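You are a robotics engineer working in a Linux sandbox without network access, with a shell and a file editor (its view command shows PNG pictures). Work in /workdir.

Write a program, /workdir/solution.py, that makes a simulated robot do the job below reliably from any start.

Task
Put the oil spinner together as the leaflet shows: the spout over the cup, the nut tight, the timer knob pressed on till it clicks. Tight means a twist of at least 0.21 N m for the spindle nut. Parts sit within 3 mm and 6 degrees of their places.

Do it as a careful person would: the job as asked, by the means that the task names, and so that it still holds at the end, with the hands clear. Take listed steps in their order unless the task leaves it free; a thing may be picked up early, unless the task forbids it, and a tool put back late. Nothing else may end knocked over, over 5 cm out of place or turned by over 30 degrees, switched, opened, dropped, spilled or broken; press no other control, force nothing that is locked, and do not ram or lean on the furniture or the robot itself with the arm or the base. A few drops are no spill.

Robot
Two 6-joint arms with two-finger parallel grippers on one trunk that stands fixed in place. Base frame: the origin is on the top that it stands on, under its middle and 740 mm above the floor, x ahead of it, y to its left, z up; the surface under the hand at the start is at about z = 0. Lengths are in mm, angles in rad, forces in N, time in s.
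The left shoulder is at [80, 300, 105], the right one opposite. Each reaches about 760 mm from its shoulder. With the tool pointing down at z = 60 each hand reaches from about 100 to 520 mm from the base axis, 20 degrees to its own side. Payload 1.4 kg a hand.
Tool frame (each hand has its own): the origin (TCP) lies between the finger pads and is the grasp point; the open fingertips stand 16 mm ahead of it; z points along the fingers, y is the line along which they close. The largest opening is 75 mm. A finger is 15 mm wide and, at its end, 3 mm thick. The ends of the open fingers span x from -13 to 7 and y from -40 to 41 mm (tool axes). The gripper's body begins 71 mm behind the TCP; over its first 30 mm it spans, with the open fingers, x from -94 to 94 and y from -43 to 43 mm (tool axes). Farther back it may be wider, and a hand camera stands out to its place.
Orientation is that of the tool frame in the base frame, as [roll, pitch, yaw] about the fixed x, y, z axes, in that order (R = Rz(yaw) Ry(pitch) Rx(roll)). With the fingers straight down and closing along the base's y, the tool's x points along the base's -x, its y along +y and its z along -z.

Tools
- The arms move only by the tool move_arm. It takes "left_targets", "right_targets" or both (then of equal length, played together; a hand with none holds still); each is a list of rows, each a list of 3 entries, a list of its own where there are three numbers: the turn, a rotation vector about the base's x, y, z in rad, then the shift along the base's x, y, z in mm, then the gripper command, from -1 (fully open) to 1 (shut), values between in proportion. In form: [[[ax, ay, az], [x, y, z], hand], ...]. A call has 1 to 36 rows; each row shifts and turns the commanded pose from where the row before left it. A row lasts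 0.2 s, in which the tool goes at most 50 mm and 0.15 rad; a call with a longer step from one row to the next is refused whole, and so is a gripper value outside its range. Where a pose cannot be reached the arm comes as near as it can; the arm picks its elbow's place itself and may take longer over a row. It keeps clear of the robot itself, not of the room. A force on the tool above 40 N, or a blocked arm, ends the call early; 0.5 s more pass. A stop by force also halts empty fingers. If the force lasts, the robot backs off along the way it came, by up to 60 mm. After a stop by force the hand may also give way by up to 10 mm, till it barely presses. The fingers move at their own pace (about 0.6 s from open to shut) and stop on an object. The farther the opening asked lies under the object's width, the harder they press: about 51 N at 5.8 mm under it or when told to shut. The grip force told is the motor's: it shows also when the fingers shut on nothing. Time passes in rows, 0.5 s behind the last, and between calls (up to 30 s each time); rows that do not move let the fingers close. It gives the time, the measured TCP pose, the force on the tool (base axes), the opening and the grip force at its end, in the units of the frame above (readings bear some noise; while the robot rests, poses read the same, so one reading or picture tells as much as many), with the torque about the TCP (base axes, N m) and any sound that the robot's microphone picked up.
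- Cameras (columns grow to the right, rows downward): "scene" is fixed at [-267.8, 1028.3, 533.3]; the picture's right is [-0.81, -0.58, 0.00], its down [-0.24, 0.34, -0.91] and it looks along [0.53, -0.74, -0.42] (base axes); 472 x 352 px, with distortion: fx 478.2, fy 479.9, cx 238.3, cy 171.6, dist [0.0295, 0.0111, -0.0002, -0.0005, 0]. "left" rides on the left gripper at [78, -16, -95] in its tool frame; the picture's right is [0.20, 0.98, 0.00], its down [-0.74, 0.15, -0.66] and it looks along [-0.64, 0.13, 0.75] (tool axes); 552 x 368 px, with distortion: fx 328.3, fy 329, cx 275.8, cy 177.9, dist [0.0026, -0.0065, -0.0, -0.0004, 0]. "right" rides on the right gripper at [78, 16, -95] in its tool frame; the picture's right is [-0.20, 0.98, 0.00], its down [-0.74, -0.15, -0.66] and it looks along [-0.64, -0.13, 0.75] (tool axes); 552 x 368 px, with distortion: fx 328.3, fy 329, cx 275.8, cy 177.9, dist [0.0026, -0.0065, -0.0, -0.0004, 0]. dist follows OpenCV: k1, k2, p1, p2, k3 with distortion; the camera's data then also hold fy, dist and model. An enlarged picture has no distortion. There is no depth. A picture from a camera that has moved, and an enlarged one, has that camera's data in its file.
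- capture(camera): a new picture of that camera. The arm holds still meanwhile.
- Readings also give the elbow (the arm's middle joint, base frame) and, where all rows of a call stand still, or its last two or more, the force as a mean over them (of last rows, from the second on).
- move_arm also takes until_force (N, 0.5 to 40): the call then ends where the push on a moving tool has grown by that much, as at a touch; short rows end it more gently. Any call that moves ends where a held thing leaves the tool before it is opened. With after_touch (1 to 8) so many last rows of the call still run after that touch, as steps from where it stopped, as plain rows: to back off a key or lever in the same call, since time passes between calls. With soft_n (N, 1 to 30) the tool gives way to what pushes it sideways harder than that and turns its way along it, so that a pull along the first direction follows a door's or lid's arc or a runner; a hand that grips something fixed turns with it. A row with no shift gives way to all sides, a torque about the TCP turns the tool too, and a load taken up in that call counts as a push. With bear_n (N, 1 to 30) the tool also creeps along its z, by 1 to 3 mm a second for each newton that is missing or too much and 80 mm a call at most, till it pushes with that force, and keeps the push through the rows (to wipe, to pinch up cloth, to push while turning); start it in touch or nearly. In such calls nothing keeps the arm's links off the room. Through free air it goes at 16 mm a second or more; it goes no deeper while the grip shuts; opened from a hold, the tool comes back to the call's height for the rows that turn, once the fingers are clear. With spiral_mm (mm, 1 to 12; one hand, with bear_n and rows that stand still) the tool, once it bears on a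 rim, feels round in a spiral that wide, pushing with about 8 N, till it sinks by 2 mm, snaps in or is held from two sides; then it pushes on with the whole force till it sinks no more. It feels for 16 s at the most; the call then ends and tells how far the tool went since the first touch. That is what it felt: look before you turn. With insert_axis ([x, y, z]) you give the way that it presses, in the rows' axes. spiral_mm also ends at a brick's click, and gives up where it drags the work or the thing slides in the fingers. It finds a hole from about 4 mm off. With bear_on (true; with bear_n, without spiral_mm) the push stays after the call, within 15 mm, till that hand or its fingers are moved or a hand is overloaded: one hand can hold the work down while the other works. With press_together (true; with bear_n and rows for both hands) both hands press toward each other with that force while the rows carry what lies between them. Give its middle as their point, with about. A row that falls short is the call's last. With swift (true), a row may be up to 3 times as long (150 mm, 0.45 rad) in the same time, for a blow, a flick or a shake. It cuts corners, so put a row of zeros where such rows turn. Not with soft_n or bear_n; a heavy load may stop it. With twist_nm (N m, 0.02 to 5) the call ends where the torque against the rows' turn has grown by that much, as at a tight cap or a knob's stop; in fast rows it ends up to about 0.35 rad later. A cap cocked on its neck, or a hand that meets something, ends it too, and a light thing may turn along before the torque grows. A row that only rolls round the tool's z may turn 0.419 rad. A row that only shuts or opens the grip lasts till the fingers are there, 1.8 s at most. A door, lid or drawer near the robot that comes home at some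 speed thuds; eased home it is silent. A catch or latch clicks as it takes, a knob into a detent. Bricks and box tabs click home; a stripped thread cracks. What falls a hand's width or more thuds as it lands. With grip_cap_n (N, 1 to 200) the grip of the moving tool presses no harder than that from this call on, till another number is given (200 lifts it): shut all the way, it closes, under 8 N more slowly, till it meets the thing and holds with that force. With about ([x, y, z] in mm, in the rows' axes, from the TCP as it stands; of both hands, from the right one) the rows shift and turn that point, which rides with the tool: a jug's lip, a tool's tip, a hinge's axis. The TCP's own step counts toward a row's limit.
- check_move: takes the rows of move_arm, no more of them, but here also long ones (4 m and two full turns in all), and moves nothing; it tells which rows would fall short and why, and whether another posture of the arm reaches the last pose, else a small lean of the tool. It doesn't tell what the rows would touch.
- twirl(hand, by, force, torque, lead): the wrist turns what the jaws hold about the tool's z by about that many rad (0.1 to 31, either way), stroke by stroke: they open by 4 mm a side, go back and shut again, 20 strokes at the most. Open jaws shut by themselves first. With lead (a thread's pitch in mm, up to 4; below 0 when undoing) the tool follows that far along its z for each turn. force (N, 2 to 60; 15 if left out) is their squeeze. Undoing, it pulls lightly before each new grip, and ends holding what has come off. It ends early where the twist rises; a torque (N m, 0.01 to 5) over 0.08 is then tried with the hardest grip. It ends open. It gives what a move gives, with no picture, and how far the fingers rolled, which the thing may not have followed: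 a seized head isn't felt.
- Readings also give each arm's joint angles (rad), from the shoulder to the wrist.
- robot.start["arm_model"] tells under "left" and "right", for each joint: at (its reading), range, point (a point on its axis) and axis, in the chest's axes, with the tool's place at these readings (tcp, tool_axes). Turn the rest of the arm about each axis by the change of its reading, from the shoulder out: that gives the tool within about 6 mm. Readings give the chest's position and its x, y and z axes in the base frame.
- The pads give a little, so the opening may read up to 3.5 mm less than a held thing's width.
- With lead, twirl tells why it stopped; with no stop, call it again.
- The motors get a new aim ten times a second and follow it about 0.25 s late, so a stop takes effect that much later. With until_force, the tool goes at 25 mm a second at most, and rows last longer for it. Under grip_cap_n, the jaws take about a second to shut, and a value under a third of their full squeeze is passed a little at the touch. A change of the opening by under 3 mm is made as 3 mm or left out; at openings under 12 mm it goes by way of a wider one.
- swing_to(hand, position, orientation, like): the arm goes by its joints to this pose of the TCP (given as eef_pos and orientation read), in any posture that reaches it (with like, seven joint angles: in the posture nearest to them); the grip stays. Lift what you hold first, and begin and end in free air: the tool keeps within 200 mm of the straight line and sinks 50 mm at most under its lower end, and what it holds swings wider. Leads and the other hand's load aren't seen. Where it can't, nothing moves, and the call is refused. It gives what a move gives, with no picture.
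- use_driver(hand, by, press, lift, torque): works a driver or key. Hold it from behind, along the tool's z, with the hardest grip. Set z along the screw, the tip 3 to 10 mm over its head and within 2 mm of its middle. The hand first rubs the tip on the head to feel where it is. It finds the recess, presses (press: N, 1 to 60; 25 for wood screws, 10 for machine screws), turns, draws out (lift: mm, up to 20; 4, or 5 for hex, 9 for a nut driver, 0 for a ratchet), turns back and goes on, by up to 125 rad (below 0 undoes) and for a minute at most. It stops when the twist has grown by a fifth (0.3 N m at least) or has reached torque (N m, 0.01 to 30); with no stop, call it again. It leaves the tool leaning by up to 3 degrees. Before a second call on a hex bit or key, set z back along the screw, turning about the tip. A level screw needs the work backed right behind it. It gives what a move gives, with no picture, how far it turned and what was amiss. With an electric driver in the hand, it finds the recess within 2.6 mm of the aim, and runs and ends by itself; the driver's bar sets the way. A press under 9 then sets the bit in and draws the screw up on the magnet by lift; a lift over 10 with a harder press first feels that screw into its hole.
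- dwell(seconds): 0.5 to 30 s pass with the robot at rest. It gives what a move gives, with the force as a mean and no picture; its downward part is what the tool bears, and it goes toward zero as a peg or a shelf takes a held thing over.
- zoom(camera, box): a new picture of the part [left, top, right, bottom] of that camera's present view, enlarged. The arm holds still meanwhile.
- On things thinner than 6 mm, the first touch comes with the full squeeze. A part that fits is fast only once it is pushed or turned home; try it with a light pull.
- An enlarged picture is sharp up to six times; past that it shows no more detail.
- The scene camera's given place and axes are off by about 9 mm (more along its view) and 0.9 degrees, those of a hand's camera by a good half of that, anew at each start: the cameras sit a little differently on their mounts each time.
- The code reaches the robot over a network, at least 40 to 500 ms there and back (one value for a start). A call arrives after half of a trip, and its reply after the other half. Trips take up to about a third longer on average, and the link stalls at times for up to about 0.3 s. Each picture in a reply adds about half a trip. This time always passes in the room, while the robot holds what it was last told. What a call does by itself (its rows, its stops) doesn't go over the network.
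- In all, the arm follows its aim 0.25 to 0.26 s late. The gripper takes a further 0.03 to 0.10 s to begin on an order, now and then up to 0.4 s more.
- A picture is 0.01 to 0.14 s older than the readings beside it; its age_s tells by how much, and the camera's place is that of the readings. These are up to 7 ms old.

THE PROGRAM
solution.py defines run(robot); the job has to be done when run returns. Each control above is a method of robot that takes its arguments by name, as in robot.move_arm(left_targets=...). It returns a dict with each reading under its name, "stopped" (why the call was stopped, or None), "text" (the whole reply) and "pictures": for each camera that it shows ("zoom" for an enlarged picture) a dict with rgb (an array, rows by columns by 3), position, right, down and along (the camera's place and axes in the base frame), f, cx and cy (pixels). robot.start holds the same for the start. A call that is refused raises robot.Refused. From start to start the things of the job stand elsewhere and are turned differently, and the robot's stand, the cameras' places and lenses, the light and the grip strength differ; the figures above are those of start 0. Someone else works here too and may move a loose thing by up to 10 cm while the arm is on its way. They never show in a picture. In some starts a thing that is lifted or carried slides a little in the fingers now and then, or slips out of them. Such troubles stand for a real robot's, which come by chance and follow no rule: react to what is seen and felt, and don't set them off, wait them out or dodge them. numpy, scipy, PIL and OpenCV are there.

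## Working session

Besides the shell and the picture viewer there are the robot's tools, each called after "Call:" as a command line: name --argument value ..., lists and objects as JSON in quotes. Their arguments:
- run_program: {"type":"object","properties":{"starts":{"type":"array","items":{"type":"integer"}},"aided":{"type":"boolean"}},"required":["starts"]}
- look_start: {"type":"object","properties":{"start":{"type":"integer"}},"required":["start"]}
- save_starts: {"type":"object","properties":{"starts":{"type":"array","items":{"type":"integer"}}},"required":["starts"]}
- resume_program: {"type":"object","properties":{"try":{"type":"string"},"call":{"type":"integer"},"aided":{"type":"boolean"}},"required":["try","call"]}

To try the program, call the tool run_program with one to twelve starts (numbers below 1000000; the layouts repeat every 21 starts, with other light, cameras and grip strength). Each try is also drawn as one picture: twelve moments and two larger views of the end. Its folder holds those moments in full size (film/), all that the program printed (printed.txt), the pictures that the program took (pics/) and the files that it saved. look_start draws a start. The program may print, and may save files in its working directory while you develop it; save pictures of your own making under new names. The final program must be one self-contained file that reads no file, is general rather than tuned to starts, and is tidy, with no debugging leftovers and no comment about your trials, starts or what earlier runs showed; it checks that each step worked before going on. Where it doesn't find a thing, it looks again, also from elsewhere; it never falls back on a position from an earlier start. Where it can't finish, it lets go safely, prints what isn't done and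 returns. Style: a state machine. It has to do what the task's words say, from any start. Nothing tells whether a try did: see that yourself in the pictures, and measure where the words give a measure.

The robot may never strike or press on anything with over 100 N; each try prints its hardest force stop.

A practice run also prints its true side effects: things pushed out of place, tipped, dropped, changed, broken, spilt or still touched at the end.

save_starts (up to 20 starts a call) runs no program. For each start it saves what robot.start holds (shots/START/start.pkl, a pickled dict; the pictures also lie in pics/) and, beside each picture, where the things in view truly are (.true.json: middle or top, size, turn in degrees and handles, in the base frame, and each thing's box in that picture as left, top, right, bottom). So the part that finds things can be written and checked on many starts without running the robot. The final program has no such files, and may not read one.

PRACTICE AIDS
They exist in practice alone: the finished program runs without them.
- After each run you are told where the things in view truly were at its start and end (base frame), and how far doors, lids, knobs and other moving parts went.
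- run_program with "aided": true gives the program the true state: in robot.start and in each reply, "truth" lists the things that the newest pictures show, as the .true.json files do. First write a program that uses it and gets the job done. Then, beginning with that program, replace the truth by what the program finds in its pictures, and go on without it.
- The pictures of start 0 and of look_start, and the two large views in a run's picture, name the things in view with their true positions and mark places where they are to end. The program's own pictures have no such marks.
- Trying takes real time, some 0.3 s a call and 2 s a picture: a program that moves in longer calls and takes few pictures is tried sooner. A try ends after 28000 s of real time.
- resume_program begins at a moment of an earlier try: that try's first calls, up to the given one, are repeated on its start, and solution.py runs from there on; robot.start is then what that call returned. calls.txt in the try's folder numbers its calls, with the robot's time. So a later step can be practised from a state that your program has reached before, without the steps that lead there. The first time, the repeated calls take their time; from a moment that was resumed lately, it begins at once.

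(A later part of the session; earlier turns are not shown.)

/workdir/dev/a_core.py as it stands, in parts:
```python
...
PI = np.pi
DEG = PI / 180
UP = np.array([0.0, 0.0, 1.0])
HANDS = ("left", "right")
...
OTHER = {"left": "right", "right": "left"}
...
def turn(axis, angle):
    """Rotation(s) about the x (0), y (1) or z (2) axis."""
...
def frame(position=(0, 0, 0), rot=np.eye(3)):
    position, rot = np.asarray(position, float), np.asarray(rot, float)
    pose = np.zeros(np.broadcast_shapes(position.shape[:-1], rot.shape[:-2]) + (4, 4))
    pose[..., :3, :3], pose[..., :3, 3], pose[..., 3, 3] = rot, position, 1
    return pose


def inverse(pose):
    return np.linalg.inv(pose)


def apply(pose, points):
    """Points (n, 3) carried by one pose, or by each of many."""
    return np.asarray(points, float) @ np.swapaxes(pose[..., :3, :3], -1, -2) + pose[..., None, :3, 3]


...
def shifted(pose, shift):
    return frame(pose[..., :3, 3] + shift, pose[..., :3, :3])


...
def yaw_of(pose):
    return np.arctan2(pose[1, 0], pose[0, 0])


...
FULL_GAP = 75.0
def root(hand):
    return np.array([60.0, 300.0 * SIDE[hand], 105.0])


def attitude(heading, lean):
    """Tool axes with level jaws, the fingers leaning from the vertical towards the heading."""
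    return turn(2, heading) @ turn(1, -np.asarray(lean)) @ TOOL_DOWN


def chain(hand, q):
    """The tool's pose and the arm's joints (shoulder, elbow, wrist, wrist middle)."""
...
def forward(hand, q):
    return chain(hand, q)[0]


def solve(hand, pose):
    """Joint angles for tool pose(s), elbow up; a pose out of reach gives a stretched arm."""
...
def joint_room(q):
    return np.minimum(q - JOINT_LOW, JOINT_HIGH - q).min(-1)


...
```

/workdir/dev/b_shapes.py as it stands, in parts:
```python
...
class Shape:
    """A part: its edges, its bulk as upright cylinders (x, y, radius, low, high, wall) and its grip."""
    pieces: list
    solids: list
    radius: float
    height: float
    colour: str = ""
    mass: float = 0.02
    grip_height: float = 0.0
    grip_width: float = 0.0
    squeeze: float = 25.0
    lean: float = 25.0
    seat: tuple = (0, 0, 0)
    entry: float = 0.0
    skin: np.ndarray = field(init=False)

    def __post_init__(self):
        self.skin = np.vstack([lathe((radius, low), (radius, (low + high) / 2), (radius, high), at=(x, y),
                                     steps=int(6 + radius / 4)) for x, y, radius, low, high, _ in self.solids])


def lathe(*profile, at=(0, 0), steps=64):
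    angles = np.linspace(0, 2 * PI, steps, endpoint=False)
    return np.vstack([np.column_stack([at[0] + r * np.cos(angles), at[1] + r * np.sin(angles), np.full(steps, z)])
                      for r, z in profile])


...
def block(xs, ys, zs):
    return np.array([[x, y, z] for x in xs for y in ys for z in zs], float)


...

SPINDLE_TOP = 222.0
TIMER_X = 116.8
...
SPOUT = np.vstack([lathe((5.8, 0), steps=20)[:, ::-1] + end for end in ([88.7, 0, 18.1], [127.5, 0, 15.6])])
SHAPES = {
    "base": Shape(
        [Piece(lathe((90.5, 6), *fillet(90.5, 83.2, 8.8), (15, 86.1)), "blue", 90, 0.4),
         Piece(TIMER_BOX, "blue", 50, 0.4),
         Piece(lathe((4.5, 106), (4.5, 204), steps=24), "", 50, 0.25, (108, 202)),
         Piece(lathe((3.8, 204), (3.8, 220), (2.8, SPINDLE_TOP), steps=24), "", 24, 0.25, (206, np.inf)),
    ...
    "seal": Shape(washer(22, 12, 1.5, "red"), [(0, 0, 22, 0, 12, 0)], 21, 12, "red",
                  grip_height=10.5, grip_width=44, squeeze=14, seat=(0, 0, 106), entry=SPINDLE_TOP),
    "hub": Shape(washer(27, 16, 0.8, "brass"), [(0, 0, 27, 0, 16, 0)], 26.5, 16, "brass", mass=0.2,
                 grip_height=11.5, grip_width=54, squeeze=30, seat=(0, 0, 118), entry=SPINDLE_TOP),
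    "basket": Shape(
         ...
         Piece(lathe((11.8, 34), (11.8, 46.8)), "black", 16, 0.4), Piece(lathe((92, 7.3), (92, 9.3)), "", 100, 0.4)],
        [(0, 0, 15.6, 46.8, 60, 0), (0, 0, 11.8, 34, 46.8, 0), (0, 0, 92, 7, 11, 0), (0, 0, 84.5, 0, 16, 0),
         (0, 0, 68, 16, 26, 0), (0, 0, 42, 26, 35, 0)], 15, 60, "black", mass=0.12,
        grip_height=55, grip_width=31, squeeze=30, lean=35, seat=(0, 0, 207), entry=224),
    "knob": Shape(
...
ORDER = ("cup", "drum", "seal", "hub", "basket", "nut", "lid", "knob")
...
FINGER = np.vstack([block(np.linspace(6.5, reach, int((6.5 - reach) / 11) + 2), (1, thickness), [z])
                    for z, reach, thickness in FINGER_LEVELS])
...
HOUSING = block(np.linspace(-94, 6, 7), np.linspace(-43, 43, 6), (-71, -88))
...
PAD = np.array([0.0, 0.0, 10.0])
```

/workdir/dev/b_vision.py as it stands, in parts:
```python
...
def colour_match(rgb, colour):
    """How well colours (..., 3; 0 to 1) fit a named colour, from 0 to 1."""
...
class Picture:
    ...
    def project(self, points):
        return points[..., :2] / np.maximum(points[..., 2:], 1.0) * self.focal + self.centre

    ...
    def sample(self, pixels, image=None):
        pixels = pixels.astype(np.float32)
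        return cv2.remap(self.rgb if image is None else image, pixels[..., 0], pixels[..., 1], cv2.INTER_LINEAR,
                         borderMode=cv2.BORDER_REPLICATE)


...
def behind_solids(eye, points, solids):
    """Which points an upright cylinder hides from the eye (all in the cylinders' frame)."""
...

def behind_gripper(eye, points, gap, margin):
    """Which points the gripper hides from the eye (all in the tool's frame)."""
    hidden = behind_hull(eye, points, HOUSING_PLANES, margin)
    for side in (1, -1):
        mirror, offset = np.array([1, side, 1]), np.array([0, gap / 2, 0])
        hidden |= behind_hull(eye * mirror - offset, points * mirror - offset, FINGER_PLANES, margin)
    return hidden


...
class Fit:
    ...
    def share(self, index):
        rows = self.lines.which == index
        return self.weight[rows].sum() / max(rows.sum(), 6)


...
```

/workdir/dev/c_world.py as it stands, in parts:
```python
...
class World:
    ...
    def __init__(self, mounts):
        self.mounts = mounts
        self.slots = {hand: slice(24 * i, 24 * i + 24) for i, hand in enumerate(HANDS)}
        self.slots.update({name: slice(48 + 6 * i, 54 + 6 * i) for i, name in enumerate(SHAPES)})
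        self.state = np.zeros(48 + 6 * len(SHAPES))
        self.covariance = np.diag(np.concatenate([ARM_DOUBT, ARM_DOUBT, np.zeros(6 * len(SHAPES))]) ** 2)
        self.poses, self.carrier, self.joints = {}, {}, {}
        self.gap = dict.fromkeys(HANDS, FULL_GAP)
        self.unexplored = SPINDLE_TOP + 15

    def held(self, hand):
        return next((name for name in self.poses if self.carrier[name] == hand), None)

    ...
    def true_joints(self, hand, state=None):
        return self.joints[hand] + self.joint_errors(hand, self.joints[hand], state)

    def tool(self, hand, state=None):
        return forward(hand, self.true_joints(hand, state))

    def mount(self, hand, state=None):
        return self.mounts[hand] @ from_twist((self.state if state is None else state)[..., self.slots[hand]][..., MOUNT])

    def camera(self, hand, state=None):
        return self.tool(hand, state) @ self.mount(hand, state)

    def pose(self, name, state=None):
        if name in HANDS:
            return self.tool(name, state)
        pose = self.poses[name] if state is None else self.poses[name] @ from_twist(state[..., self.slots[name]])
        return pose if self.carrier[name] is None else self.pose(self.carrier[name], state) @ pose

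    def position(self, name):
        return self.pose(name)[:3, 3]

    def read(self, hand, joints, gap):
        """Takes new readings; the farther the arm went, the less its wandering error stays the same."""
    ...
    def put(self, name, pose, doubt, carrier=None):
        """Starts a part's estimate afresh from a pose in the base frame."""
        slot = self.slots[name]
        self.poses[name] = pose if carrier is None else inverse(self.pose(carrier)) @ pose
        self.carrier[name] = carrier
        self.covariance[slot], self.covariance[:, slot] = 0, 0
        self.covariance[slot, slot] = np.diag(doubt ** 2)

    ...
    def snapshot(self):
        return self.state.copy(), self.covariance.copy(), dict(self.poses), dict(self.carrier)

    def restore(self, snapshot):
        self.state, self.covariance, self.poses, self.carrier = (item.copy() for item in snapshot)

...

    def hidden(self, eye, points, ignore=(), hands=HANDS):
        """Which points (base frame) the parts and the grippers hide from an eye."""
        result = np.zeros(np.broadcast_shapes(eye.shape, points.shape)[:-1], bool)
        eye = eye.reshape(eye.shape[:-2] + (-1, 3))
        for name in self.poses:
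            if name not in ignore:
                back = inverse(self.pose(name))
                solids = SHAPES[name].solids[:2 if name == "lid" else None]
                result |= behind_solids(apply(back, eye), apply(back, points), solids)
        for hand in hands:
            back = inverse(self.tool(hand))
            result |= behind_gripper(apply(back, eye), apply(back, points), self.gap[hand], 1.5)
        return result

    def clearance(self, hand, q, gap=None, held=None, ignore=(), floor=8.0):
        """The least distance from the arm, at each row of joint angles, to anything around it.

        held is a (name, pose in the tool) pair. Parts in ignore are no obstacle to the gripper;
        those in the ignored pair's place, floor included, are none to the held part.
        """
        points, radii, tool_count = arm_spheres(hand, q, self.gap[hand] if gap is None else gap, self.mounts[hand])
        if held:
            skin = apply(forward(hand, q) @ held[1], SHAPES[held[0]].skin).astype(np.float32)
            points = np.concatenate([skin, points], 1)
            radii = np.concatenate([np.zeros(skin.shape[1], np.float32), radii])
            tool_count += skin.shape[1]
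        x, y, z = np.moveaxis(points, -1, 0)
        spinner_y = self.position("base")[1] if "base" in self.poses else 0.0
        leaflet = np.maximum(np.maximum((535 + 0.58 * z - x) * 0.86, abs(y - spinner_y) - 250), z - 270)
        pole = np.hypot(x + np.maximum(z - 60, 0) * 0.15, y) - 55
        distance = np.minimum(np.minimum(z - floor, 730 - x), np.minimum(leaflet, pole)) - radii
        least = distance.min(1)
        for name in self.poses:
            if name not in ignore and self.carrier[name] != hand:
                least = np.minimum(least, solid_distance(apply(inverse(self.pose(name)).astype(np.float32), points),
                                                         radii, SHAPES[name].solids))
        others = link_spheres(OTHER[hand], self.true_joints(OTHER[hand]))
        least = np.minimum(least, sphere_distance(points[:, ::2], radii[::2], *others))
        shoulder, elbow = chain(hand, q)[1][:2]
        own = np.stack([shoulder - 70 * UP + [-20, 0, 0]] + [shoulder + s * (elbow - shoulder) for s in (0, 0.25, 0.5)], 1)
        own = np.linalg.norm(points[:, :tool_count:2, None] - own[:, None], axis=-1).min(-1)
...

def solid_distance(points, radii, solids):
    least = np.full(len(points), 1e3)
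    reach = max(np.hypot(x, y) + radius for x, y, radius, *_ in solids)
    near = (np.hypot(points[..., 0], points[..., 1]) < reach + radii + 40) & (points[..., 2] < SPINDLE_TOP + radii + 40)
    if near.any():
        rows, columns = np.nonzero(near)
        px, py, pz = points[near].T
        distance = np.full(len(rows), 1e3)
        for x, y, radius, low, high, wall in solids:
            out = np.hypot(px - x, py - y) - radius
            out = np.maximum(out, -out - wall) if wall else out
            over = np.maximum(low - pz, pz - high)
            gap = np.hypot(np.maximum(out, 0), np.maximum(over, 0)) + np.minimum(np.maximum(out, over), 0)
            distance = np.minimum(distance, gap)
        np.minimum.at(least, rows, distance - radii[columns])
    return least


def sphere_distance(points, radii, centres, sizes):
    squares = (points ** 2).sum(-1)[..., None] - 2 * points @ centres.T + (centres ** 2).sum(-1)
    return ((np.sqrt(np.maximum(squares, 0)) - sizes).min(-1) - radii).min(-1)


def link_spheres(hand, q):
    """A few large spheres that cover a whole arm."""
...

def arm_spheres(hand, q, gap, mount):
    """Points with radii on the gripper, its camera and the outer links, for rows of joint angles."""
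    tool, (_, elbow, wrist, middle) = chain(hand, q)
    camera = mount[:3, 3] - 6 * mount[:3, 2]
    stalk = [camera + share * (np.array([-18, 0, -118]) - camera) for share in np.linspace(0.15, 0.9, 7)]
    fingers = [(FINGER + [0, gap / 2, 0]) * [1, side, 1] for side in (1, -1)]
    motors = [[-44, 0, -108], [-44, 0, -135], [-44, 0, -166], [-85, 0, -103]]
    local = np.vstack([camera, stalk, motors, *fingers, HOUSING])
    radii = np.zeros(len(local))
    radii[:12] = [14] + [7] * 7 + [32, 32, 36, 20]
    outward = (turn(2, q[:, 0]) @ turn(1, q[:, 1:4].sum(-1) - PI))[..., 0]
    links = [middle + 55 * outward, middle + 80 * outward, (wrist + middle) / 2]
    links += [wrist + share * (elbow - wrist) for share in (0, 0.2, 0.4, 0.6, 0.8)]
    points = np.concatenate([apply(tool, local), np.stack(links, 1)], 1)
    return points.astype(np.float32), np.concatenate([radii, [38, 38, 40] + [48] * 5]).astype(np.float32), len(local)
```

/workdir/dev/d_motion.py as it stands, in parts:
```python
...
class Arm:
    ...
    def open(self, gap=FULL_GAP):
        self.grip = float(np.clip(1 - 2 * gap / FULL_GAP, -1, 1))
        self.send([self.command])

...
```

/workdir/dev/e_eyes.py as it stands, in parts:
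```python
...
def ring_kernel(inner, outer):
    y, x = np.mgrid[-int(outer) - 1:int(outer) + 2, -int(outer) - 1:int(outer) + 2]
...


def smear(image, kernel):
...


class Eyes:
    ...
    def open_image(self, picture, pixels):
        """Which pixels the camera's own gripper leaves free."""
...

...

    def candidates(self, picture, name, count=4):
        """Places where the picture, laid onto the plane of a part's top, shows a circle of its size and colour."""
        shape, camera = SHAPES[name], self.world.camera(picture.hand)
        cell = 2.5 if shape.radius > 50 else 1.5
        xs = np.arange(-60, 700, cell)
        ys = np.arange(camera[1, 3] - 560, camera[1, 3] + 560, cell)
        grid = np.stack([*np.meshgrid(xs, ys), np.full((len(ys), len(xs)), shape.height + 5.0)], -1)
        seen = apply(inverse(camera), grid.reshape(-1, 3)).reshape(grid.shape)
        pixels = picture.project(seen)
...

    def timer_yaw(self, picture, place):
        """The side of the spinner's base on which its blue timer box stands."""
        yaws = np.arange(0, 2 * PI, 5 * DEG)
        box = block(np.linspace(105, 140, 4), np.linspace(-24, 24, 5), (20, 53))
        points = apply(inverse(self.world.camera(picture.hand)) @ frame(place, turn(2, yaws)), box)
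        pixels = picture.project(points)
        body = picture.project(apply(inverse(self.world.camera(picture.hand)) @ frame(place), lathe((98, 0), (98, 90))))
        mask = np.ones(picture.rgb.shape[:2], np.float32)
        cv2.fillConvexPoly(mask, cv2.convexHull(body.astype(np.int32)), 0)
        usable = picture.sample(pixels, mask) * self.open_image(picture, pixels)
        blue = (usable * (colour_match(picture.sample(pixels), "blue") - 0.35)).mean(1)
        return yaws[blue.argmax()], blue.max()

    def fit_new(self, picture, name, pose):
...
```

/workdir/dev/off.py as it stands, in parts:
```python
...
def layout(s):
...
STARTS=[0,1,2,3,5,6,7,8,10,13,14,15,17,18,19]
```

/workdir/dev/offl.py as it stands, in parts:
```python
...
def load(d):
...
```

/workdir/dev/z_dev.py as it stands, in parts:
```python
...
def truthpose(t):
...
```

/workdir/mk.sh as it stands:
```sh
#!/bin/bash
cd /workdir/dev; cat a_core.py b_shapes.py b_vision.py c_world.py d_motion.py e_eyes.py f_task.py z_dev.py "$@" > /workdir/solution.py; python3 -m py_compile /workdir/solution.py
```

View /workdir/m1.png

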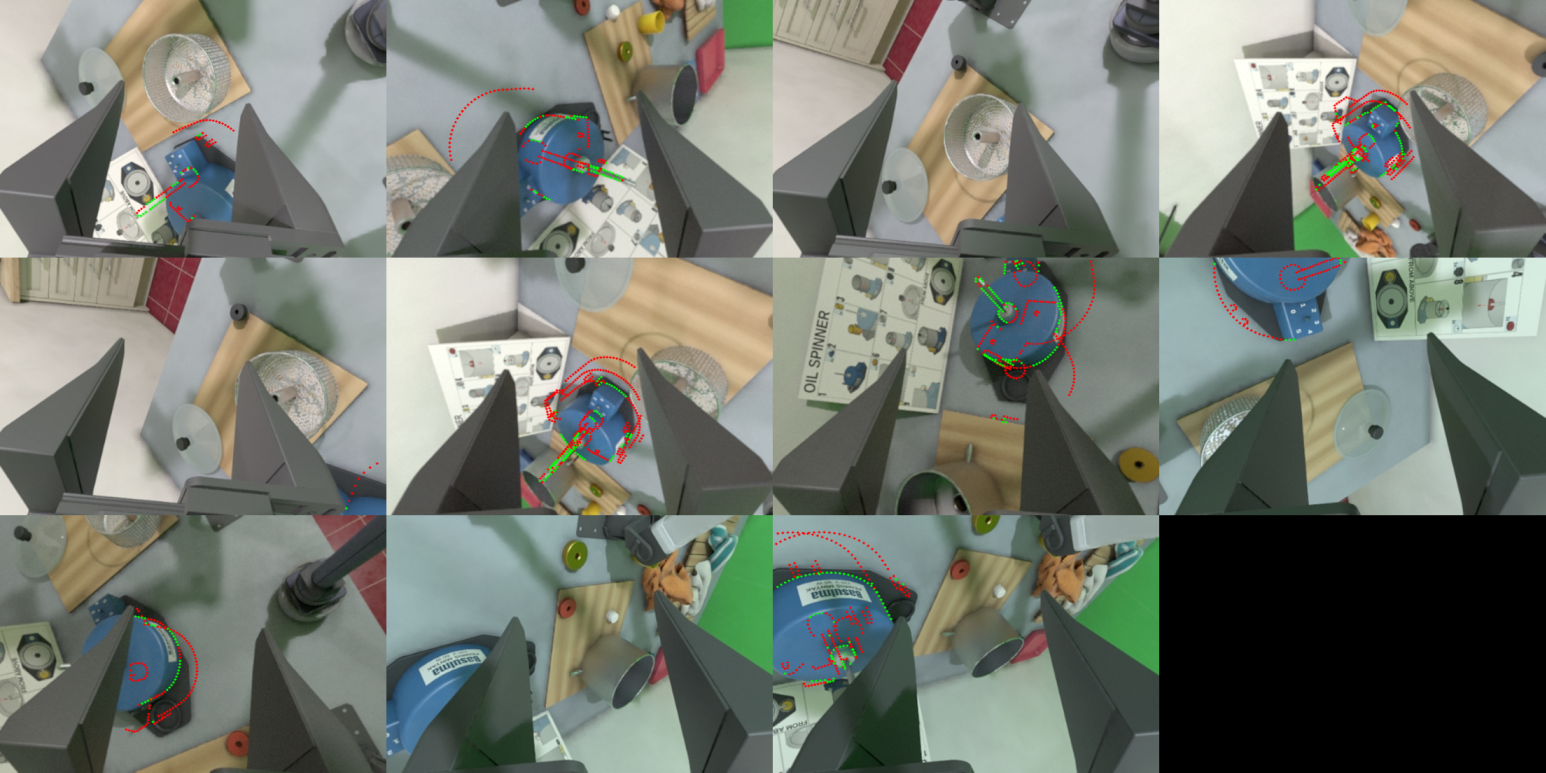

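```bash
cd /workdir/dev; python3 - <<'E'
s=open('e_eyes.py').read()
a=s.index('    def candidates(');b=s.index('    def timer_yaw(')
s=s[:a]+'''    def candidates(self, picture, name, count=3):
        """Places, with scores, where the picture laid onto the plane of a part's top shows its circle and colour."""
        shape, back = SHAPES[name], inverse(self.world.camera(picture.hand))
        cell = 2.5 if shape.radius > 50 else 1.5
        xs, ys = np.arange(-60, 700, cell), np.arange(-560, 560, cell) + inverse(back)[1, 3]
        grid = np.stack([*np.meshgrid(xs, ys), np.full((len(ys), len(xs)), shape.height + 5.0)], -1)
        seen = apply(back, grid.reshape(-1, 3)).reshape(grid.shape)
        pixels = picture.project(seen)
        coarse = np.stack(np.meshgrid(np.arange(0, picture.size[0], 4), np.arange(0, picture.size[1], 4)), -1)
        free = cv2.erode(self.open_image(picture, coarse.astype(float)).astype(np.float32), np.ones((3, 3)))
        valid = (picture.sample(pixels / 4, free) > 0.5) & (seen[..., 2] > 40) & (np.linalg.norm(seen, axis=-1) < 640)
        flat = picture.sample(pixels)
        root_image = cv2.GaussianBlur(np.sqrt(flat + 0.01), (0, 0), 0.7)
        dx, dy = cv2.Sobel(root_image, -1, 1, 0) / 8, cv2.Sobel(root_image, -1, 0, 1) / 8
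        weight = valid / ((dx * dx + dy * dy).sum(-1) + 0.012 ** 2)
        radius = shape.radius / cell
        ring, angle = ring_kernel(radius * 0.97 - 0.3, radius * 1.03 + 0.3)
        cover = smear(valid, ring)
        roundness = (smear(weight * (dx * dx - dy * dy).sum(-1), ring * np.cos(2 * angle))
                     + smear(weight * 2 * (dx * dy).sum(-1), ring * np.sin(2 * angle))) / np.maximum(cover, 0.7)
        match = colour_match(flat, shape.colour) * valid
        if name in ("base", "cup"):
            foot = picture.project(seen - 0.8 * shape.height * back[:3, 2])
            match *= np.maximum(colour_match(picture.sample(foot), shape.colour), picture.sample(foot / 4, free) < 0.5)
        disc = ring_kernel(radius * 0.35, radius * 0.8)[0]
        inside = smear(match, disc) / np.maximum(smear(valid, disc), 0.5)
        score = np.maximum(roundness, 0) * inside
        if shape.colour != "steel":
            around = ring_kernel(radius * 1.2, radius * 1.7)[0]
            score += 0.4 * inside * np.maximum(inside - smear(match, around) / np.maximum(smear(valid, around), 0.1), 0)
        score *= (cover > 0.4) & (grid[..., 0] > 10) & (grid[..., 0] < 650) & (abs(grid[..., 1]) < 760)
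        for other in self.world.poses:
            if other != name and self.world.carrier[other] not in HANDS:
                taken = SHAPES[other].solids[2 if other == "lid" else 0][2] + shape.radius
                score *= np.linalg.norm(grid[..., :2] - self.world.position(other)[:2], axis=-1) > 0.8 * taken
        rows, columns = np.nonzero((score == maximum_filter(score, int(1.5 * radius) | 1)) & (score > 0.06))
        order = np.argsort(-score[rows, columns])[:count]
        return [(score[rows[k], columns[k]], grid[rows[k], columns[k]] - shape.height * UP) for k in order]

'''+s[b:]
open('e_eyes.py','w').write(s)
E
cat > t3.py <<'E'
from offl import *
import itertools
rows=[]
for d in sorted(glob.glob('../runs/01[01]_start*'))[int(sys.argv[1])::2]:
    D,w,e,T,pics=load(d)
    for n,pic in pics():
        if 'base' not in w.poses: continue
        for name in ORDER:
            if name not in T: continue
            tp=truthpose(T[name]);top=tp[:3,3]+UP*SHAPES[name].height
            px=pic.project(apply(inverse(w.camera(pic.hand))@frame(top),lathe((SHAPES[name].radius,0),steps=16)))
            vis=e.open_image(pic,px).mean()*(np.linalg.norm(top-w.camera(pic.hand)[:3,3])<600)
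            got=False
            for sc,p in e.candidates(pic,name):
                fit=e.fit_new(pic,name,frame(p))
                if not fit: continue
                P=w.camera(pic.hand)@fit.pose;err=np.linalg.norm((P[:3,3]-tp[:3,3])[:2]);ok=err<22;got|=ok
                near=min(((np.linalg.norm((truthpose(T[k])[:3,3]-P[:3,3])[:2]),k) for k in SHAPES if k in T))
                sh=[fit.share(i) for i in range(len(SHAPES[name].pieces))];cnt=[(fit.lines.which==i).sum() for i in range(len(sh))]
                rows.append(dict(d=d,n=n,name=name,ok=ok,sc=sc,q=fit.quality,s=fit.surprise,sh=sh,cnt=cnt,near=near[1] if near[0]<40 else '-',vis=vis,P=P[:3,3],err=err,dist=np.linalg.norm(fit.pose[:3,3])))
            if vis>.8 and not got: rows.append(dict(d=d,n=n,name=name,ok=None,vis=vis))
pickle.dump(rows,open(f'/tmp/rows{sys.argv[1]}.pkl','wb'))
E
export OMP_NUM_THREADS=1 OPENBLAS_NUM_THREADS=1; time (python3 t3.py 0 & python3 t3.py 1; wait)
cat > t4.py <<'E'
import pickle,numpy as np,sys
R=pickle.load(open('/tmp/rows0.pkl','rb'))+pickle.load(open('/tmp/rows1.pkl','rb'))
for name in 'cup drum seal hub basket nut lid knob'.split():
    t=[r for r in R if r['name']==name and r['ok']];f=[r for r in R if r['name']==name and r['ok']==False];m=[r for r in R if r['name']==name and r['ok'] is None]
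    g=[r for r in t if r['vis']>.8]
    print(name,'true',len(t),'wellvisible',len(g),'missed',[(r['d'][-2:],r['n']) for r in m],'false',len(f))
    pc=lambda v:np.round(np.percentile(v,[5,25,50,75],axis=0),2).tolist()
    print('  q',pc([r['q'] for r in g]),'sc',pc([r['sc'] for r in g]),'s',pc([r['s'] for r in g]),'sh',pc([r['sh'] for r in g])[:3:2])
    for r in sorted(f,key=lambda r:-r['q']*min(1,sum(r['cnt'])/30))[:5]: print('   F',r['d'][-2:],r['n'],r['near'],'q%.2f sc%.2f s%.0f'%(r['q'],r['sc'],r['s']),np.round(r['sh'],1),r['cnt'] and [int(c) for c in r['cnt']],r['P'].round(),round(r['dist']))
E
python3 t4.py
```

```text
cup true 14 wellvisible 8 missed [('t8', 26)] false 24
  q [0.75, 0.75, 0.79, 0.83] sc [0.9, 1.03, 1.17, 1.22] s [0.4, 0.52, 0.57, 0.66] sh [[0.64, 0.83], [0.73, 0.89]]
   F t8 26 cup q0.77 sc1.08 s1 [0.7 0.8] [46, 30] [185. 611.  10.] 438
   F t3 12 hub q0.71 sc0.54 s24 [0.7 0.8] [53, 40] [245. 161. -29.] 422
   F t2 29 hub q0.66 sc0.84 s34 [0.5 0.8] [40, 37] [253. 499. -28.] 419
   F t2 33 hub q0.65 sc0.15 s11 [0.7 0.6] [23, 14] [252. 493. -14.] 375
   F t8 32 cup q0.64 sc0.20 s4 [0.4 1. ] [28, 17] [185. 612.  10.] 376
drum true 22 wellvisible 3 missed [] false 371
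  q [0.78, 0.78, 0.8, 0.82] sc [0.77, 0.79, 0.82, 0.83] s [1.21, 1.23, 1.25, 1.33] sh [[0.69, 0.91, 0.06, 0.04, 0.0], [0.75, 0.92, 0.56, 0.41, 0.0]]
   F t8 28 drum q0.79 sc0.89 s1 [0.7 0.9 0.  0.8 0. ] [65, 65, 0, 16, 0] [408. 500.   9.] 384
   F t8 26 drum q0.74 sc0.20 s8 [0.8 0.8 0.6 0.5 0. ] [29, 30, 16, 12, 0] [412. 501.   4.] 390
   F t8 23 drum q0.74 sc0.57 s2 [0.7 0.8 0.6 0.  0. ] [38, 38, 13, 0, 0] [435. 505.   8.] 614
   F 10 28 drum q0.70 sc0.58 s12 [0.7 0.9 0.4 0.  0. ] [48, 49, 36, 0, 0] [454. 214.   0.] 468
   F t7 12 - q0.55 sc0.32 s10 [0.6 0.6 0.3 0.4 0. ] [44, 44, 17, 4, 0] [ 157. -114.    1.] 459
seal true 17 wellvisible 11 missed [('10', 26), ('10', 30)] false 83
  q [0.78, 0.81, 0.83, 0.85] sc [1.18, 1.25, 1.28, 1.3] s [0.11, 0.43, 0.99, 1.49] sh [[0.88, 0.43], [0.91, 0.54]]
   F 10 26 seal q0.80 sc1.31 s6 [0.9 0.4] [33, 9] [ 68. 132.  -7.] 459
   F 10 30 seal q0.79 sc1.35 s10 [0.9 0.5] [35, 10] [ 56. 136. -12.] 332
   F t8 21 seal q0.61 sc1.00 s6 [0.8 0.3] [17, 8] [192. 364.   6.] 616
   F t8 30 seal q0.82 sc0.77 s4 [0.8 0. ] [17, 0] [192. 385.  10.] 363
   F t7 35 - q0.42 sc0.81 s7 [0.5 0.3] [20, 8] [ 397. -514.    9.] 547
hub true 26 wellvisible 14 missed [('10', 32), ('t8', 30)] false 72
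  q [0.63, 0.77, 0.81, 0.85] sc [0.83, 1.09, 1.22, 1.27] s [0.05, 0.29, 0.85, 2.82] sh [[0.66, 0.38], [0.88, 0.59]]
   F t8 32 hub q0.85 sc1.00 s11 [0.9 0.8] [41, 12] [ 70. 442. -15.] 407
   F 10 32 hub q0.81 sc1.25 s4 [0.8 0.7] [37, 8] [278. 176.  -7.] 426
   F t3 34 cup q0.73 sc1.10 s27 [0.9 0.1] [44, 16] [283. 317.  37.] 268
   F t8 32 cup q0.87 sc0.91 s17 [0.9 0. ] [23, 2] [192. 617.  22.] 366
   F t8 30 hub q0.72 sc1.15 s2 [0.8 0.6] [33, 12] [ 71. 448.  -2.] 322
basket true 27 wellvisible 7 missed [] false 382
  q [0.7, 0.75, 0.76, 0.81] sc [0.54, 0.61, 0.64, 0.67] s [0.1, 0.21, 0.64, 1.32] sh [[0.74, 0.69, 0.34, 0.12, 0.0], [0.83, 0.81, 0.55, 0.79, 0.16]]
   F t5 25 - q0.54 sc0.31 s6 [0.6 0.5 0.2 0.  0.3] [31, 30, 8, 0, 3] [578. -48.   9.] 543
   F t3 30 drum q0.51 sc0.54 s2 [0.6 0.6 0.2 0.1 0. ] [80, 80, 14, 9, 0] [432. 169.  -4.] 391
   F t0 50 lid q0.51 sc0.64 s6 [0.5 0.6 0.3 0.  0.1] [80, 80, 15, 8, 1] [ 509. -165.   14.] 398
   F t8 12 - q0.51 sc0.66 s1 [0.6 0.7 0.2 0.  0.2] [45, 44, 21, 8, 6] [550.  34.  10.] 552
   F t2 35 - q0.51 sc0.35 s17 [0.7 0.7 0.  0.  0.6] [41, 39, 23, 8, 4] [447. 570.  20.] 516
nut true 18 wellvisible 14 missed [('t3', 45)] false 385
  q [0.38, 0.6, 0.67, 0.74] sc [0.47, 0.54, 0.61, 0.79] s [0.49, 1.85, 5.3, 8.11] sh [[0.36, 0.0, 0.29], [0.69, 0.0, 0.63]]
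   F t2 48 lid q0.79 sc1.20 s14 [1.  0.  0.1] [27, 0, 8] [ 485. -266.   31.] 334
   F t8 41 lid q0.77 sc1.00 s13 [1. 0. 0.] [26, 0, 8] [ 500. -160.   30.] 384
   F t8 37 lid q0.76 sc0.98 s12 [1. 0. 0.] [25, 0, 8] [ 501. -156.   30.] 406
   F t7 41 lid q0.75 sc1.00 s14 [1. 0. 0.] [25, 0, 8] [ 480. -255.   28.] 353
   F t0 50 lid q0.75 sc0.75 s9 [1.  0.  0.1] [23, 0, 8] [ 521. -172.   26.] 389
lid true 20 wellvisible 18 missed [('10', 12), ('t8', 37)] false 394
  q [0.61, 0.65, 0.7, 0.84] sc [0.5, 0.56, 0.7, 0.97] s [0.12, 1.97, 3.87, 9.92] sh [[0.68, 0.0, 0.57], [0.77, 0.74, 0.68]]
   F t8 43 lid q0.91 sc1.15 s0 [1.  0.3 0.9] [19, 2, 60] [ 495. -159.    6.] 362
   F t8 37 lid q0.82 sc1.16 s0 [1.  0.8 0.8] [26, 6, 86] [ 496. -158.    7.] 425
   F t3 30 drum q0.66 sc0.95 s13 [0.7 0.  0.6] [24, 0, 100] [445. 168. -16.] 404
   F t8 28 drum q0.62 sc0.93 s16 [0.7 0.  0.6] [23, 0, 80] [413. 500. -19.] 413
   F 10 34 drum q0.60 sc0.97 s13 [0.6 0.  0.6] [28, 0, 59] [487. 230. -13.] 383
knob true 13 wellvisible 9 missed [('t3', 19), ('t3', 23), ('t8', 26), ('17', 34)] false 368
  q [0.48, 0.59, 0.81, 0.84] sc [0.66, 1.12, 1.2, 1.28] s [0.43, 0.73, 1.98, 2.13] sh [[0.48], [0.81]]
   F 10 12 - q0.79 sc1.33 s4 [0.8] [22] [271.  75.  -7.] 454
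   F t8 32 knob q0.80 sc0.90 s5 [0.8] [17] [195. 493.   3.] 382
   F t8 26 knob q0.67 sc1.17 s0 [0.7] [17] [190. 498.   6.] 375
   F t5 48 - q0.47 sc0.45 s4 [0.5] [23] [ 282. -321.    5.] 397
   F t1 17 - q0.52 sc0.36 s10 [0.5] [20] [625. 106.  19.] 522
real	2m9.914s
user	3m39.081s
sys	0m7.728s
```

```bash
cd /workdir/dev; python3 - <<'E'
s=open('c_world.py').read()
a=s.index('    def hidden(');b=s.index('def solid_distance(')
s=s[:a]+'''    def hidden(self, eye, points, ignore=(), hands=HANDS):
        """Which points (base frame) the parts and the arms hide from an eye."""
        result = np.zeros(np.broadcast_shapes(eye.shape, points.shape)[:-1], bool)
        for name in self.poses:
            if name not in ignore:
                back = inverse(self.pose(name))
                result |= behind_solids(apply(back, eye), apply(back, points), SHAPES[name].opaque)
        for hand in hands:
            back = inverse(self.tool(hand))
            result |= behind_gripper(apply(back, eye), apply(back, points), self.gap[hand], 1.5)
            centres, radii = link_spheres(hand, self.true_joints(hand))
            result |= behind_spheres(eye, points, centres[4:], 0.7 * radii[4:])
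        return result

    def clearance(self, hand, q, gap=None, held=None, ignore=(), floor=BOARD, finger_floor=None):
        """The least distance from the arm, at each row of joint angles, to anything around it.

        held is a (name, pose in the tool) pair. floor is the height below which things may lie.
        """
        points, radii, tool_count = arm_spheres(hand, q, self.gap[hand] if gap is None else gap, self.mounts[hand])
        if held:
            skin = apply(forward(hand, q) @ held[1], SHAPES[held[0]].skin).astype(np.float32)
            points = np.concatenate([skin, points], 1)
            radii = np.concatenate([np.zeros(skin.shape[1], np.float32), radii])
            tool_count += skin.shape[1]
        x, y, z = np.moveaxis(points, -1, 0)
        floor = np.where(radii > 0, floor, floor if finger_floor is None else finger_floor)
        spinner_y = self.position("base")[1] if "base" in self.poses else 0.0
        leaflet = np.maximum(np.maximum((self.leaflet_x + 0.58 * z - x) * 0.86, abs(y - spinner_y) - 250), z - 270)
        pole = np.hypot(x + np.maximum(z - 60, 0) * 0.15, y) - 55
        least = (np.minimum(np.minimum(z - floor, 730 - x), np.minimum(leaflet, pole)) - radii).min(1)
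        for name in self.poses:
            if name not in ignore and self.carrier[name] != hand:
                local = apply(inverse(self.pose(name)).astype(np.float32), points)
                least = np.minimum(least, solid_distance(local, radii, SHAPES[name].solids))
        if OTHER[hand] not in ignore:
            others = link_spheres(OTHER[hand], self.true_joints(OTHER[hand]))
            least = np.minimum(least, sphere_distance(points[:, ::2], radii[::2], *others))
        shoulder, elbow = chain(hand, q)[1][:2]
        own = np.stack([shoulder - [20, 0, 70]] + [shoulder + share * (elbow - shoulder) for share in (0, 0.25, 0.5)], 1)
        own = np.linalg.norm(points[:, :tool_count:2, None] - own[:, None], axis=-1).min(-1)
        return np.minimum(least, (own - radii[:tool_count:2]).min(1) - 52)


'''+s[b:]
a=s.index('def arm_spheres(')
s=s[:a]+'''def gripper_spheres(gap, mount):
    """Points with radii on the gripper and its camera, in the tool's frame."""
    camera = mount[:3, 3] - 6 * mount[:3, 2]
    stalk = [camera + share * (np.array([-18, 0, -118]) - camera) for share in np.linspace(0.15, 0.9, 7)]
    fingers = [(FINGER + [0, gap / 2, 0]) * [1, side, 1] for side in (1, -1)]
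    motors = [[-44, 0, -108], [-44, 0, -135], [-44, 0, -166], [-85, 0, -103]]
    points = np.vstack([camera, stalk, motors, *fingers, HOUSING])
    radii = np.zeros(len(points))
    radii[:12] = [14] + [7] * 7 + [32, 32, 36, 20]
    return points, radii


def arm_spheres(hand, q, gap, mount):
    """Points with radii on the gripper and the outer links, for rows of joint angles."""
    tool, (_, elbow, wrist, middle) = chain(hand, q)
    local, radii = gripper_spheres(gap, mount)
    outward = (turn(2, q[:, 0]) @ turn(1, q[:, 1:4].sum(-1) - PI))[..., 0]
    links = [middle + 55 * outward, middle + 80 * outward, (wrist + middle) / 2]
    links += [wrist + share * (elbow - wrist) for share in (0, 0.2, 0.4, 0.6, 0.8)]
    points = np.concatenate([apply(tool, local), np.stack(links, 1)], 1)
    return points.astype(np.float32), np.concatenate([radii, [38, 38, 40] + [48] * 5]).astype(np.float32), len(local)
'''
s=s.replace("        self.unexplored = SPINDLE_TOP + 15\n","        self.unexplored = SPINDLE_TOP + 15\n        self.leaflet_x = 535.0\n")
open('c_world.py','w').write(s)
s=open('b_vision.py').read()
s=s.replace('''def behind_gripper(''','''def behind_spheres(eye, points, centres, radii):
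    """Which points the spheres hide from the eye; those right beside the eye do not count."""
    ray, away = (points - eye)[..., None, :], centres - eye[..., None, :]
    share = np.clip((ray * away).sum(-1) / (ray * ray).sum(-1), 0, 1)
    near = np.linalg.norm(away - share[..., None] * ray, axis=-1) < radii
    return (near & (np.linalg.norm(away, axis=-1) > radii + 60)).any(-1)


def behind_gripper(''')
open('b_vision.py','w').write(s)
s=open('b_shapes.py').read()
s=s.replace('''    entry: float = 0.0
    skin: np.ndarray = field(init=False)

    def __post_init__(self):
''','''    entry: float = 0.0
    fall: float = 0.0
    skin: np.ndarray = field(init=False)
    opaque: list = None

    def __post_init__(self):
        self.opaque = self.opaque or self.solids
        self.footprint = max(radius for x, y, radius, *_ in self.solids if x == y == 0)
''').replace("SPINDLE_TOP = 222.0","BOARD = 8.0\nSPINDLE_TOP = 222.0")
s=s.replace("seat=(0, 0, 106), entry=SPINDLE_TOP)","seat=(0, 0, 106), entry=SPINDLE_TOP, fall=55)").replace("seat=(0, 0, 118), entry=SPINDLE_TOP)","seat=(0, 0, 118), entry=SPINDLE_TOP, fall=45)")
s=s.replace("seat=(0, 0, 207), entry=224)","seat=(0, 0, 207), entry=224, opaque=LID_KNOB)").replace("[(0, 0, 15.6, 46.8, 60, 0), (0, 0, 11.8, 34, 46.8, 0), (0, 0, 92, 7, 11, 0)","LID_KNOB + [(0, 0, 92, 7, 11, 0)").replace("SHAPES = {","LID_KNOB = [(0, 0, 15.6, 46.8, 60, 0), (0, 0, 11.8, 34, 46.8, 0)]\nSHAPES = {")
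open('b_shapes.py','w').write(s)
s=open('e_eyes.py').read()
s=s.replace('SHAPES[name].solids[:2 if name == "lid" else None]','SHAPES[name].opaque').replace('SHAPES[other].solids[2 if other == "lid" else 0][2]','SHAPES[other].footprint')
open('e_eyes.py','w').write(s)
E
cat > e_plan.py <<'E'


# ---------------------------------------------------------------- planning

HEADINGS = np.arange(-180, 180, 6) * DEG
APPROACH = 42.0
LIFT = 40.0
HOVER = 9.0
ENOUGH = 5.0


@dataclass
class Plan:
    """A hand, its pose in the part's frame, and a resting place on the way (None: straight to the seat)."""
    hand: str
    grasp: np.ndarray
    rest: np.ndarray = None
    margin: float = 0.0


def seat_of(name):
    """A part's final pose in the spinner's frame; the drum's spout points to the cup."""
    return frame(SHAPES[name].seat, turn(2, PI))


def open_gap(name, slack):
    return min(SHAPES[name].grip_width + slack + (8 if name == "drum" else 0), FULL_GAP)


def grasps_of(name):
    """Tool poses in a part's frame, and their leans. Along a row they differ only by the part's symmetry."""
    shape = SHAPES[name]
    if name == "drum":
        lean, side, place = (a.reshape(-1, 1) for a in np.meshgrid(np.arange(40, 76, 5) * DEG, (1, -1), HEADINGS))
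        pads = np.stack([shape.radius * np.cos(place), shape.radius * np.sin(place), shape.grip_height + 0 * place], -1)
        return frame(pads, attitude(place + side * (PI / 2 + 0.04), lean)) @ frame(-PAD), lean[:, 0]
    lean, heading = np.meshgrid(np.arange(-55, 76, 5) * DEG, HEADINGS, indexing="ij")
    return frame(shape.grip_height * UP, attitude(heading, lean)) @ frame(-PAD), lean[:, 0]


class Planner:
    """Chooses hands, grasps and resting places by the margin (mm) that they leave to obstacles and joint limits."""

    def __init__(self, world):
        self.world = world

    def margins(self, hand, name, ways, gap, ground):
        """The least margin over several arrays of tool poses."""
        joints = [solve(hand, tools) for tools in ways]
        margin = np.minimum(100 * np.min([joint_room(q) for q in joints], axis=0), 22.0)
        for q in joints:
            fine = margin > 2
            if fine.any():
                free = self.world.clearance(hand, q[fine], gap, None, [name, OTHER[hand]], BOARD, ground - 9)
                margin[fine] = np.minimum(margin[fine], free)
        return margin

    def at_rest(self, hand, name, pose, grasps):
        """Margins for taking a part from a place, or for setting it down there."""
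        tools, gap = pose @ grasps, open_gap(name, 16)
        margin = self.margins(hand, name, [tools, tools @ frame(-APPROACH * UP), shifted(tools, LIFT * UP)], gap,
                              min(pose[2, 3], BOARD))
        points, radii = gripper_spheres(gap, self.world.mounts[hand])
        own = solid_distance(apply(grasps[:, 0], points), radii, SHAPES[name].solids)
        return np.minimum(margin, 3 * own[:, None])

    def at_seat(self, hand, name, grasps):
        """Margins for lowering a part into its seat."""
        shape = SHAPES[name]
        tools = self.world.pose("base") @ seat_of(name) @ grasps
        rises = np.linspace(shape.fall, shape.entry - shape.seat[2] + HOVER + 8, 3)
        return self.margins(hand, name, [shifted(tools, rise * UP) for rise in rises], open_gap(name, 6), 6)

    def later(self, name, work):
        """Does some planning work in the world as it will be when a part's turn comes."""
        now = self.world.snapshot()
        for earlier in ORDER[:ORDER.index(name)]:
            self.world.put(earlier, self.world.pose("base") @ seat_of(earlier), np.zeros(6), "base")
        result = work()
        self.world.restore(now)
        return result

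    def resting_places(self, name, avoid=()):
        """Free poses where a part can be set down to be taken anew, the likelier ones first."""
        world, shape = self.world, SHAPES[name]
        here = world.position(name)
        places = block(np.arange(130, 480, 25), np.arange(-400, 440, 25), [BOARD / 2])
        places = places[np.argsort(np.hypot(places[:, 0] - 250, places[:, 1] - world.position("base")[1] / 2))]
        poses = frame(places)
        if name == "drum":
            places = here + block((0, -40), (0, -40, 40), [0])
            poses = frame(places[:, None], turn(2, np.arange(0, 360, 20) * DEG)).reshape(-1, 4, 4)
        skins = apply(poses, shape.skin)
        free = np.min([np.linalg.norm(skins[..., :2] - root(hand)[:2], axis=-1).min(1) - 90 for hand in HANDS], axis=0)
        for other in world.poses:
            if other != name:
                solids = SHAPES[other].solids + [(x, 0, 75, 0, 6, 0) for x in (-105, 0, 90) if other == "base"]
                free = np.minimum(free, solid_distance(apply(inverse(world.pose(other)), skins), 0 * skins[0, :, 0], solids))
        for place in avoid:
            free[np.linalg.norm(poses[:, :2, 3] - place[:2], axis=1) < 20] = 0
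        poses = poses[free > (12 if name == "drum" else 25)]
        return list(poses[:30] if name == "drum" else poses[:150:3])

    def ledges(self, name):
        """Raised places on the spinner from which the knob can be taken at a steep lean."""
        if name != "knob":
            return []
        corners = [[132, 15, 55], [132, -15, 55], [0, 0, SHAPES["lid"].seat[2] + SHAPES["lid"].height]]
        return [self.world.pose("base") @ frame(place) for place in corners[:2 + (self.world.carrier.get("lid") == "base")]]

    def plan(self, name, avoid=(), shunned=()):
        """The best way to bring a part nearer to its seat; None if there is none."""
        grasps, leans = grasps_of(name)
        pose = self.world.pose(name)
        liking = -abs(leans / DEG - SHAPES[name].lean) * 0.08
        taking = {hand: self.at_rest(hand, name, pose, grasps) for hand in HANDS}
        seating = self.later(name, lambda: {hand: self.at_seat(hand, name, grasps).max(1) for hand in HANDS})
        for hand, grasp in shunned:
            taking[hand][np.linalg.norm(grasps[..., :3, :3] - grasp[:3, :3], axis=(-1, -2)) < 0.4] -= 4

        def best(leaving, rest):
            options = []
            for hand in HANDS:
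                margin = np.minimum(taking[hand].max(1), leaving[hand])
                row = np.argmax(margin + liking * (margin > ENOUGH) - 9 * (margin <= ENOUGH))
                column = np.argmax(taking[hand][row] + 2 * gaussian_filter1d(taking[hand][row].clip(0), 4, mode="wrap"))
                options.append(Plan(hand, grasps[row, column], rest, margin[row]))
            return max(options, key=lambda option: option.margin)

        choice = best(seating, None)
        if choice.margin > ENOUGH:
            return choice
        for rest in self.ledges(name) + self.resting_places(name, avoid):
            onward = self.later(name, lambda: max(np.minimum(self.at_rest(hand, name, rest, grasps).max(1),
                                                             seating[hand]).max() for hand in HANDS))
            if onward > choice.margin + 1.5:
                option = best({hand: np.minimum(self.at_rest(hand, name, rest, grasps).max(1), 4 + onward)
                               for hand in HANDS}, rest)
                option.margin = min(option.margin, onward) - 1.5
                choice = max(choice, option, key=lambda plan: plan.margin)
            if choice.margin > 11:
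                break
        return choice if choice.margin > 1.5 else None
E
cat > t5.py <<'E'
from off import *
exec(open('e_plan.py').read())
for s in STARTS[int(sys.argv[1])::2]:
    w=layout(s);P=Planner(w);out=f'{s} {round(yaw_of(w.pose("base"))/DEG)}:';t=time.time()
    for name in ['cup','knob','drum','seal','hub','basket','nut','lid']:
        if name not in w.poses: out+=f' {name}?';continue
        p=P.plan(name)
        if p is None: out+=f' {name} NONE;'
        else:
            al=np.arctan2(p.grasp[2,0]*-1,-p.grasp[2,2])/DEG
            out+=f' {name} {p.hand[0]}{al:.0f} m{p.margin:.0f}'+('' if p.rest is None else f' via{p.rest[:3,3].round().astype(int)}')+';'
        if name!='knob': w.put(name,w.pose('base')@seat_of(name),np.zeros(6),'base')
    print(out,f'{time.time()-t:.0f}s',flush=True)
E
export OMP_NUM_THREADS=1 OPENBLAS_NUM_THREADS=1; python3 t5.py 0 & python3 t5.py 1; wait
```

```text
0 4: cup l35 m22; knob l-30 m3; drum l50 m13; seal l25 m11; hub l30 m12; basket l35 m10; nut l30 m14; lid r55 m22; 15s
1 -93: cup l10 m22; knob l-0 m3 via[350  49  55]; drum l45 m14; seal l25 m11; hub l30 m12; basket l35 m10; nut l35 m14; lid l60 m22; 15s
2 -169: cup l10 m22; knob l-25 m5; drum l50 m13; seal? hub l30 m12; basket l35 m10; nut l35 m14; lid r55 m22; 2s
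3 160: cup r50 m6; knob l-20 m5; drum l50 m13; seal r25 m11; hub r30 m12; basket r35 m10; nut r-35 m5; lid r40 m22; 15s
5 -10: cup l35 m22; knob l40 m2; drum l40 m11 via[429 352   8]; seal l30 m11; hub l30 m12; basket r45 m10; nut l30 m14; lid r45 m22; 18s
6 -92: cup l35 m22; knob l-0 m3 via[255  75   4]; drum l45 m14 via[465 562   8]; seal l25 m9; hub l30 m12; basket l35 m10; nut l30 m14; lid r60 m22; 19s
7 -163: cup l10 m22; knob l-0 m2 via[113   0  55]; drum l40 m11 via[430 467   8]; seal? hub l30 m12; basket l35 m10; nut r30 m14; lid r40 m22; 16s
8 -90: cup l40 m18; knob l-0 m3 via[255  75   4]; drum l45 m16; seal l25 m11; hub l30 m12; basket l35 m10; nut l30 m14; lid l50 m22; 17s
10 13: cup r50 m22; knob l-30 m4; drum l40 m11 via[480 203   8]; seal r25 m11; hub r30 m12; basket r35 m10; nut r30 m14; lid r40 m22; 25s
13 -86: cup? knob l-0 m3 via[230   0   4]; drum l45 m11 via[428 368   8]; seal r30 m11; hub r30 m12; basket r40 m10; nut r35 m14; lid r40 m22; 20s
14 -4: cup l35 m22; knob r-30 m2; drum l40 m11 via[438 167   8]; seal? hub r30 m12; basket r35 m10; nut r30 m14; lid r40 m22; 18s
15 0: cup l35 m22; knob l15 m2; drum l40 m14 via[465 405   8]; seal l30 m11; hub l30 m12; basket l35 m10; nut l45 m14; lid r50 m22; 20s
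18 172: cup? knob l-25 m5; drum l50 m13; seal l35 m11; hub r30 m12; basket r35 m10; nut? lid r40 m22; 2s
17 159: cup l15 m17; knob l-0 m2 via[119  50  55]; drum l45 m16; seal l30 m11; hub l30 m12; basket r35 m10; nut r30 m14; lid r40 m22; 16s
19 -96: cup l40 m18; knob l-5 m3 via[338  39  55]; drum l45 m14; seal l25 m11; hub l30 m12; basket l35 m10; nut l30 m14; lid r60 m22; 15s
```

```bash
cd /workdir/dev; cat > t6.py <<'E'
from off import *
exec(open('e_plan.py').read())
SHAPES['knob'].grip_height=float(sys.argv[1])
for s in STARTS:
    w=layout(s);P=Planner(w);g,L=grasps_of('knob')
    if s==0: print('lean      ',' '.join(f'{a/DEG:3.0f}' for a in L))
    f=lambda m:' '.join(f'{v:3.0f}' if v>1 else '  .' for v in m)
    if s in (0,3): print('table     ',f(P.at_rest('left','knob',w.pose('knob'),g).max(1)))
    m=P.later('knob',lambda:{h:P.at_seat(h,'knob',g).max(1) for h in HANDS})
    print(f'{s:2d} {yaw_of(w.pose("base"))/DEG:4.0f} ',' ',f(np.maximum(m['left'],m['right'])))
    if s in (0,1,3):
      for r in P.ledges('knob')[:1]:
        print('  ledge now',f(np.max([P.at_rest(h,'knob',r,g).max(1) for h in HANDS],0))[1:]);print('  ledge lat',f(P.later('knob',lambda:np.max([P.at_rest(h,'knob',r,g).max(1) for h in HANDS],0)))[1:])
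E
export OMP_NUM_THREADS=1 OPENBLAS_NUM_THREADS=1; python3 t6.py 15
```

```text
lean       -55 -50 -45 -40 -35 -30 -25 -20 -15 -10  -5   0   5  10  15  20  25  30  35  40  45  50  55  60  65  70  75
table        .   1   2   3  12  16  16  16  17  17  17  18  17  17  17  16  16  16  15  15  13   1   .   .   .   .   .
 0    4      4   3   3   3   3   3   2   1   2   2   2   .   .   2   .   2   .   .   2   .   1   .   .   .   .   .   2
  ledge now  5   6   7   7   7   7   7   7   8   8   8   9   8   8   8   7   7   7   6   6   6   6   6   6   7   7   .
  ledge lat  5   6   7   7   7   7   7   7   6   5   4   6   2   2   .   1   1   2   .   .   .   .   .   .   .   .   .
 1  -93      4   6   8   8   3   .   2   1   1   1   2   2   .   2   1   1   2   .   .   .   .   7   7   7   8   8   .
  ledge now  7   7   7   7   7   8   8   9   9   9   8   7   8   8   8   8   8   8   7   7   6   6   6   6   7   7   .
  ledge lat  7   7   7   7   7   7   3   3   2   2   1   2   2   2   1   .   2   1   2   4   6   6   6   6   7   7   .
 2 -169      4   6   8   7   6   7   6   5   2   2   .   .   .   .   1   2   .   .   .   .   .   7   7   7   8   8   .
table        1   2   .   3  12  16  16  16  17  17  17  18  17  13  13  13  12  14  15  15  13   1   2   1   .   .   .
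 3  160      2   2   .   2   1   2   3   5   2   2   2   .   .   1   .   .   .   2   .   1   1   .   2   7   8   8   .
  ledge now  2   .   2   2   .   1   .   2   4   9   9   9   9   9   9   9   8   8   7   6   6   6   6   6   7   7   2
  ledge lat  2   .   2   2   .   1   .   2   2   4   6   7   2   .   .   1   2   1   1   2   1   2   1   4   7   7   2
 5  -10      3   3   3   3   3   .   .   .   .   .   .   .   .   .   2   2   .   .   .   1   .   .   .   .   .   .   .
 6  -92      4   6   8   8   5   .   .   .   2   2   .   .   2   2   .   1   2   1   .   .   2   7   7   7   8   8   .
 7 -163      .   2   2   2   1   1   2   2   2   2   1   1   .   .   2   1   .   .   .   .   .   2   .   2   5   6   2
 8  -90      4   6   8   8   5   .   .   2   1   .   .   2   .   .   2   2   .   2   .   2   2   7   7   7   8   8   .
10   13      4   5   4   4   4   4   4   1   .   .   .   1   .   .   .   .   .   1   .   .   .   .   .   1   5   6   .
13  -86      4   6   8   8   8   3   1   .   2   2   .   2   .   .   .   .   .   .   2   .   .   7   7   7   8   8   .
14   -4      4   3   1   3   2   1   .   .   .   .   1   2   2   1   .   2   .   .   .   1   .   .   .   .   .   .   2
15    0      3   3   3   3   1   .   1   .   .   2   .   1   2   2   .   .   1   .   .   .   .   .   .   .   1   .   .
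17  159      2   2   .   1   2   2   2   1   2   .   .   2   .   2   .   .   .   .   1   .   .   .   2   7   8   8   .
18  172      .   1   5   8   8   8   6   5   2   2   2   .   .   .   .   .   2   .   .   1   .   7   7   7   8   8   .
19  -96      4   6   8   8   2   1   .   1   1   1   2   2   .   .   1   2   1   .   .   .   .   7   7   7   8   8   .
```

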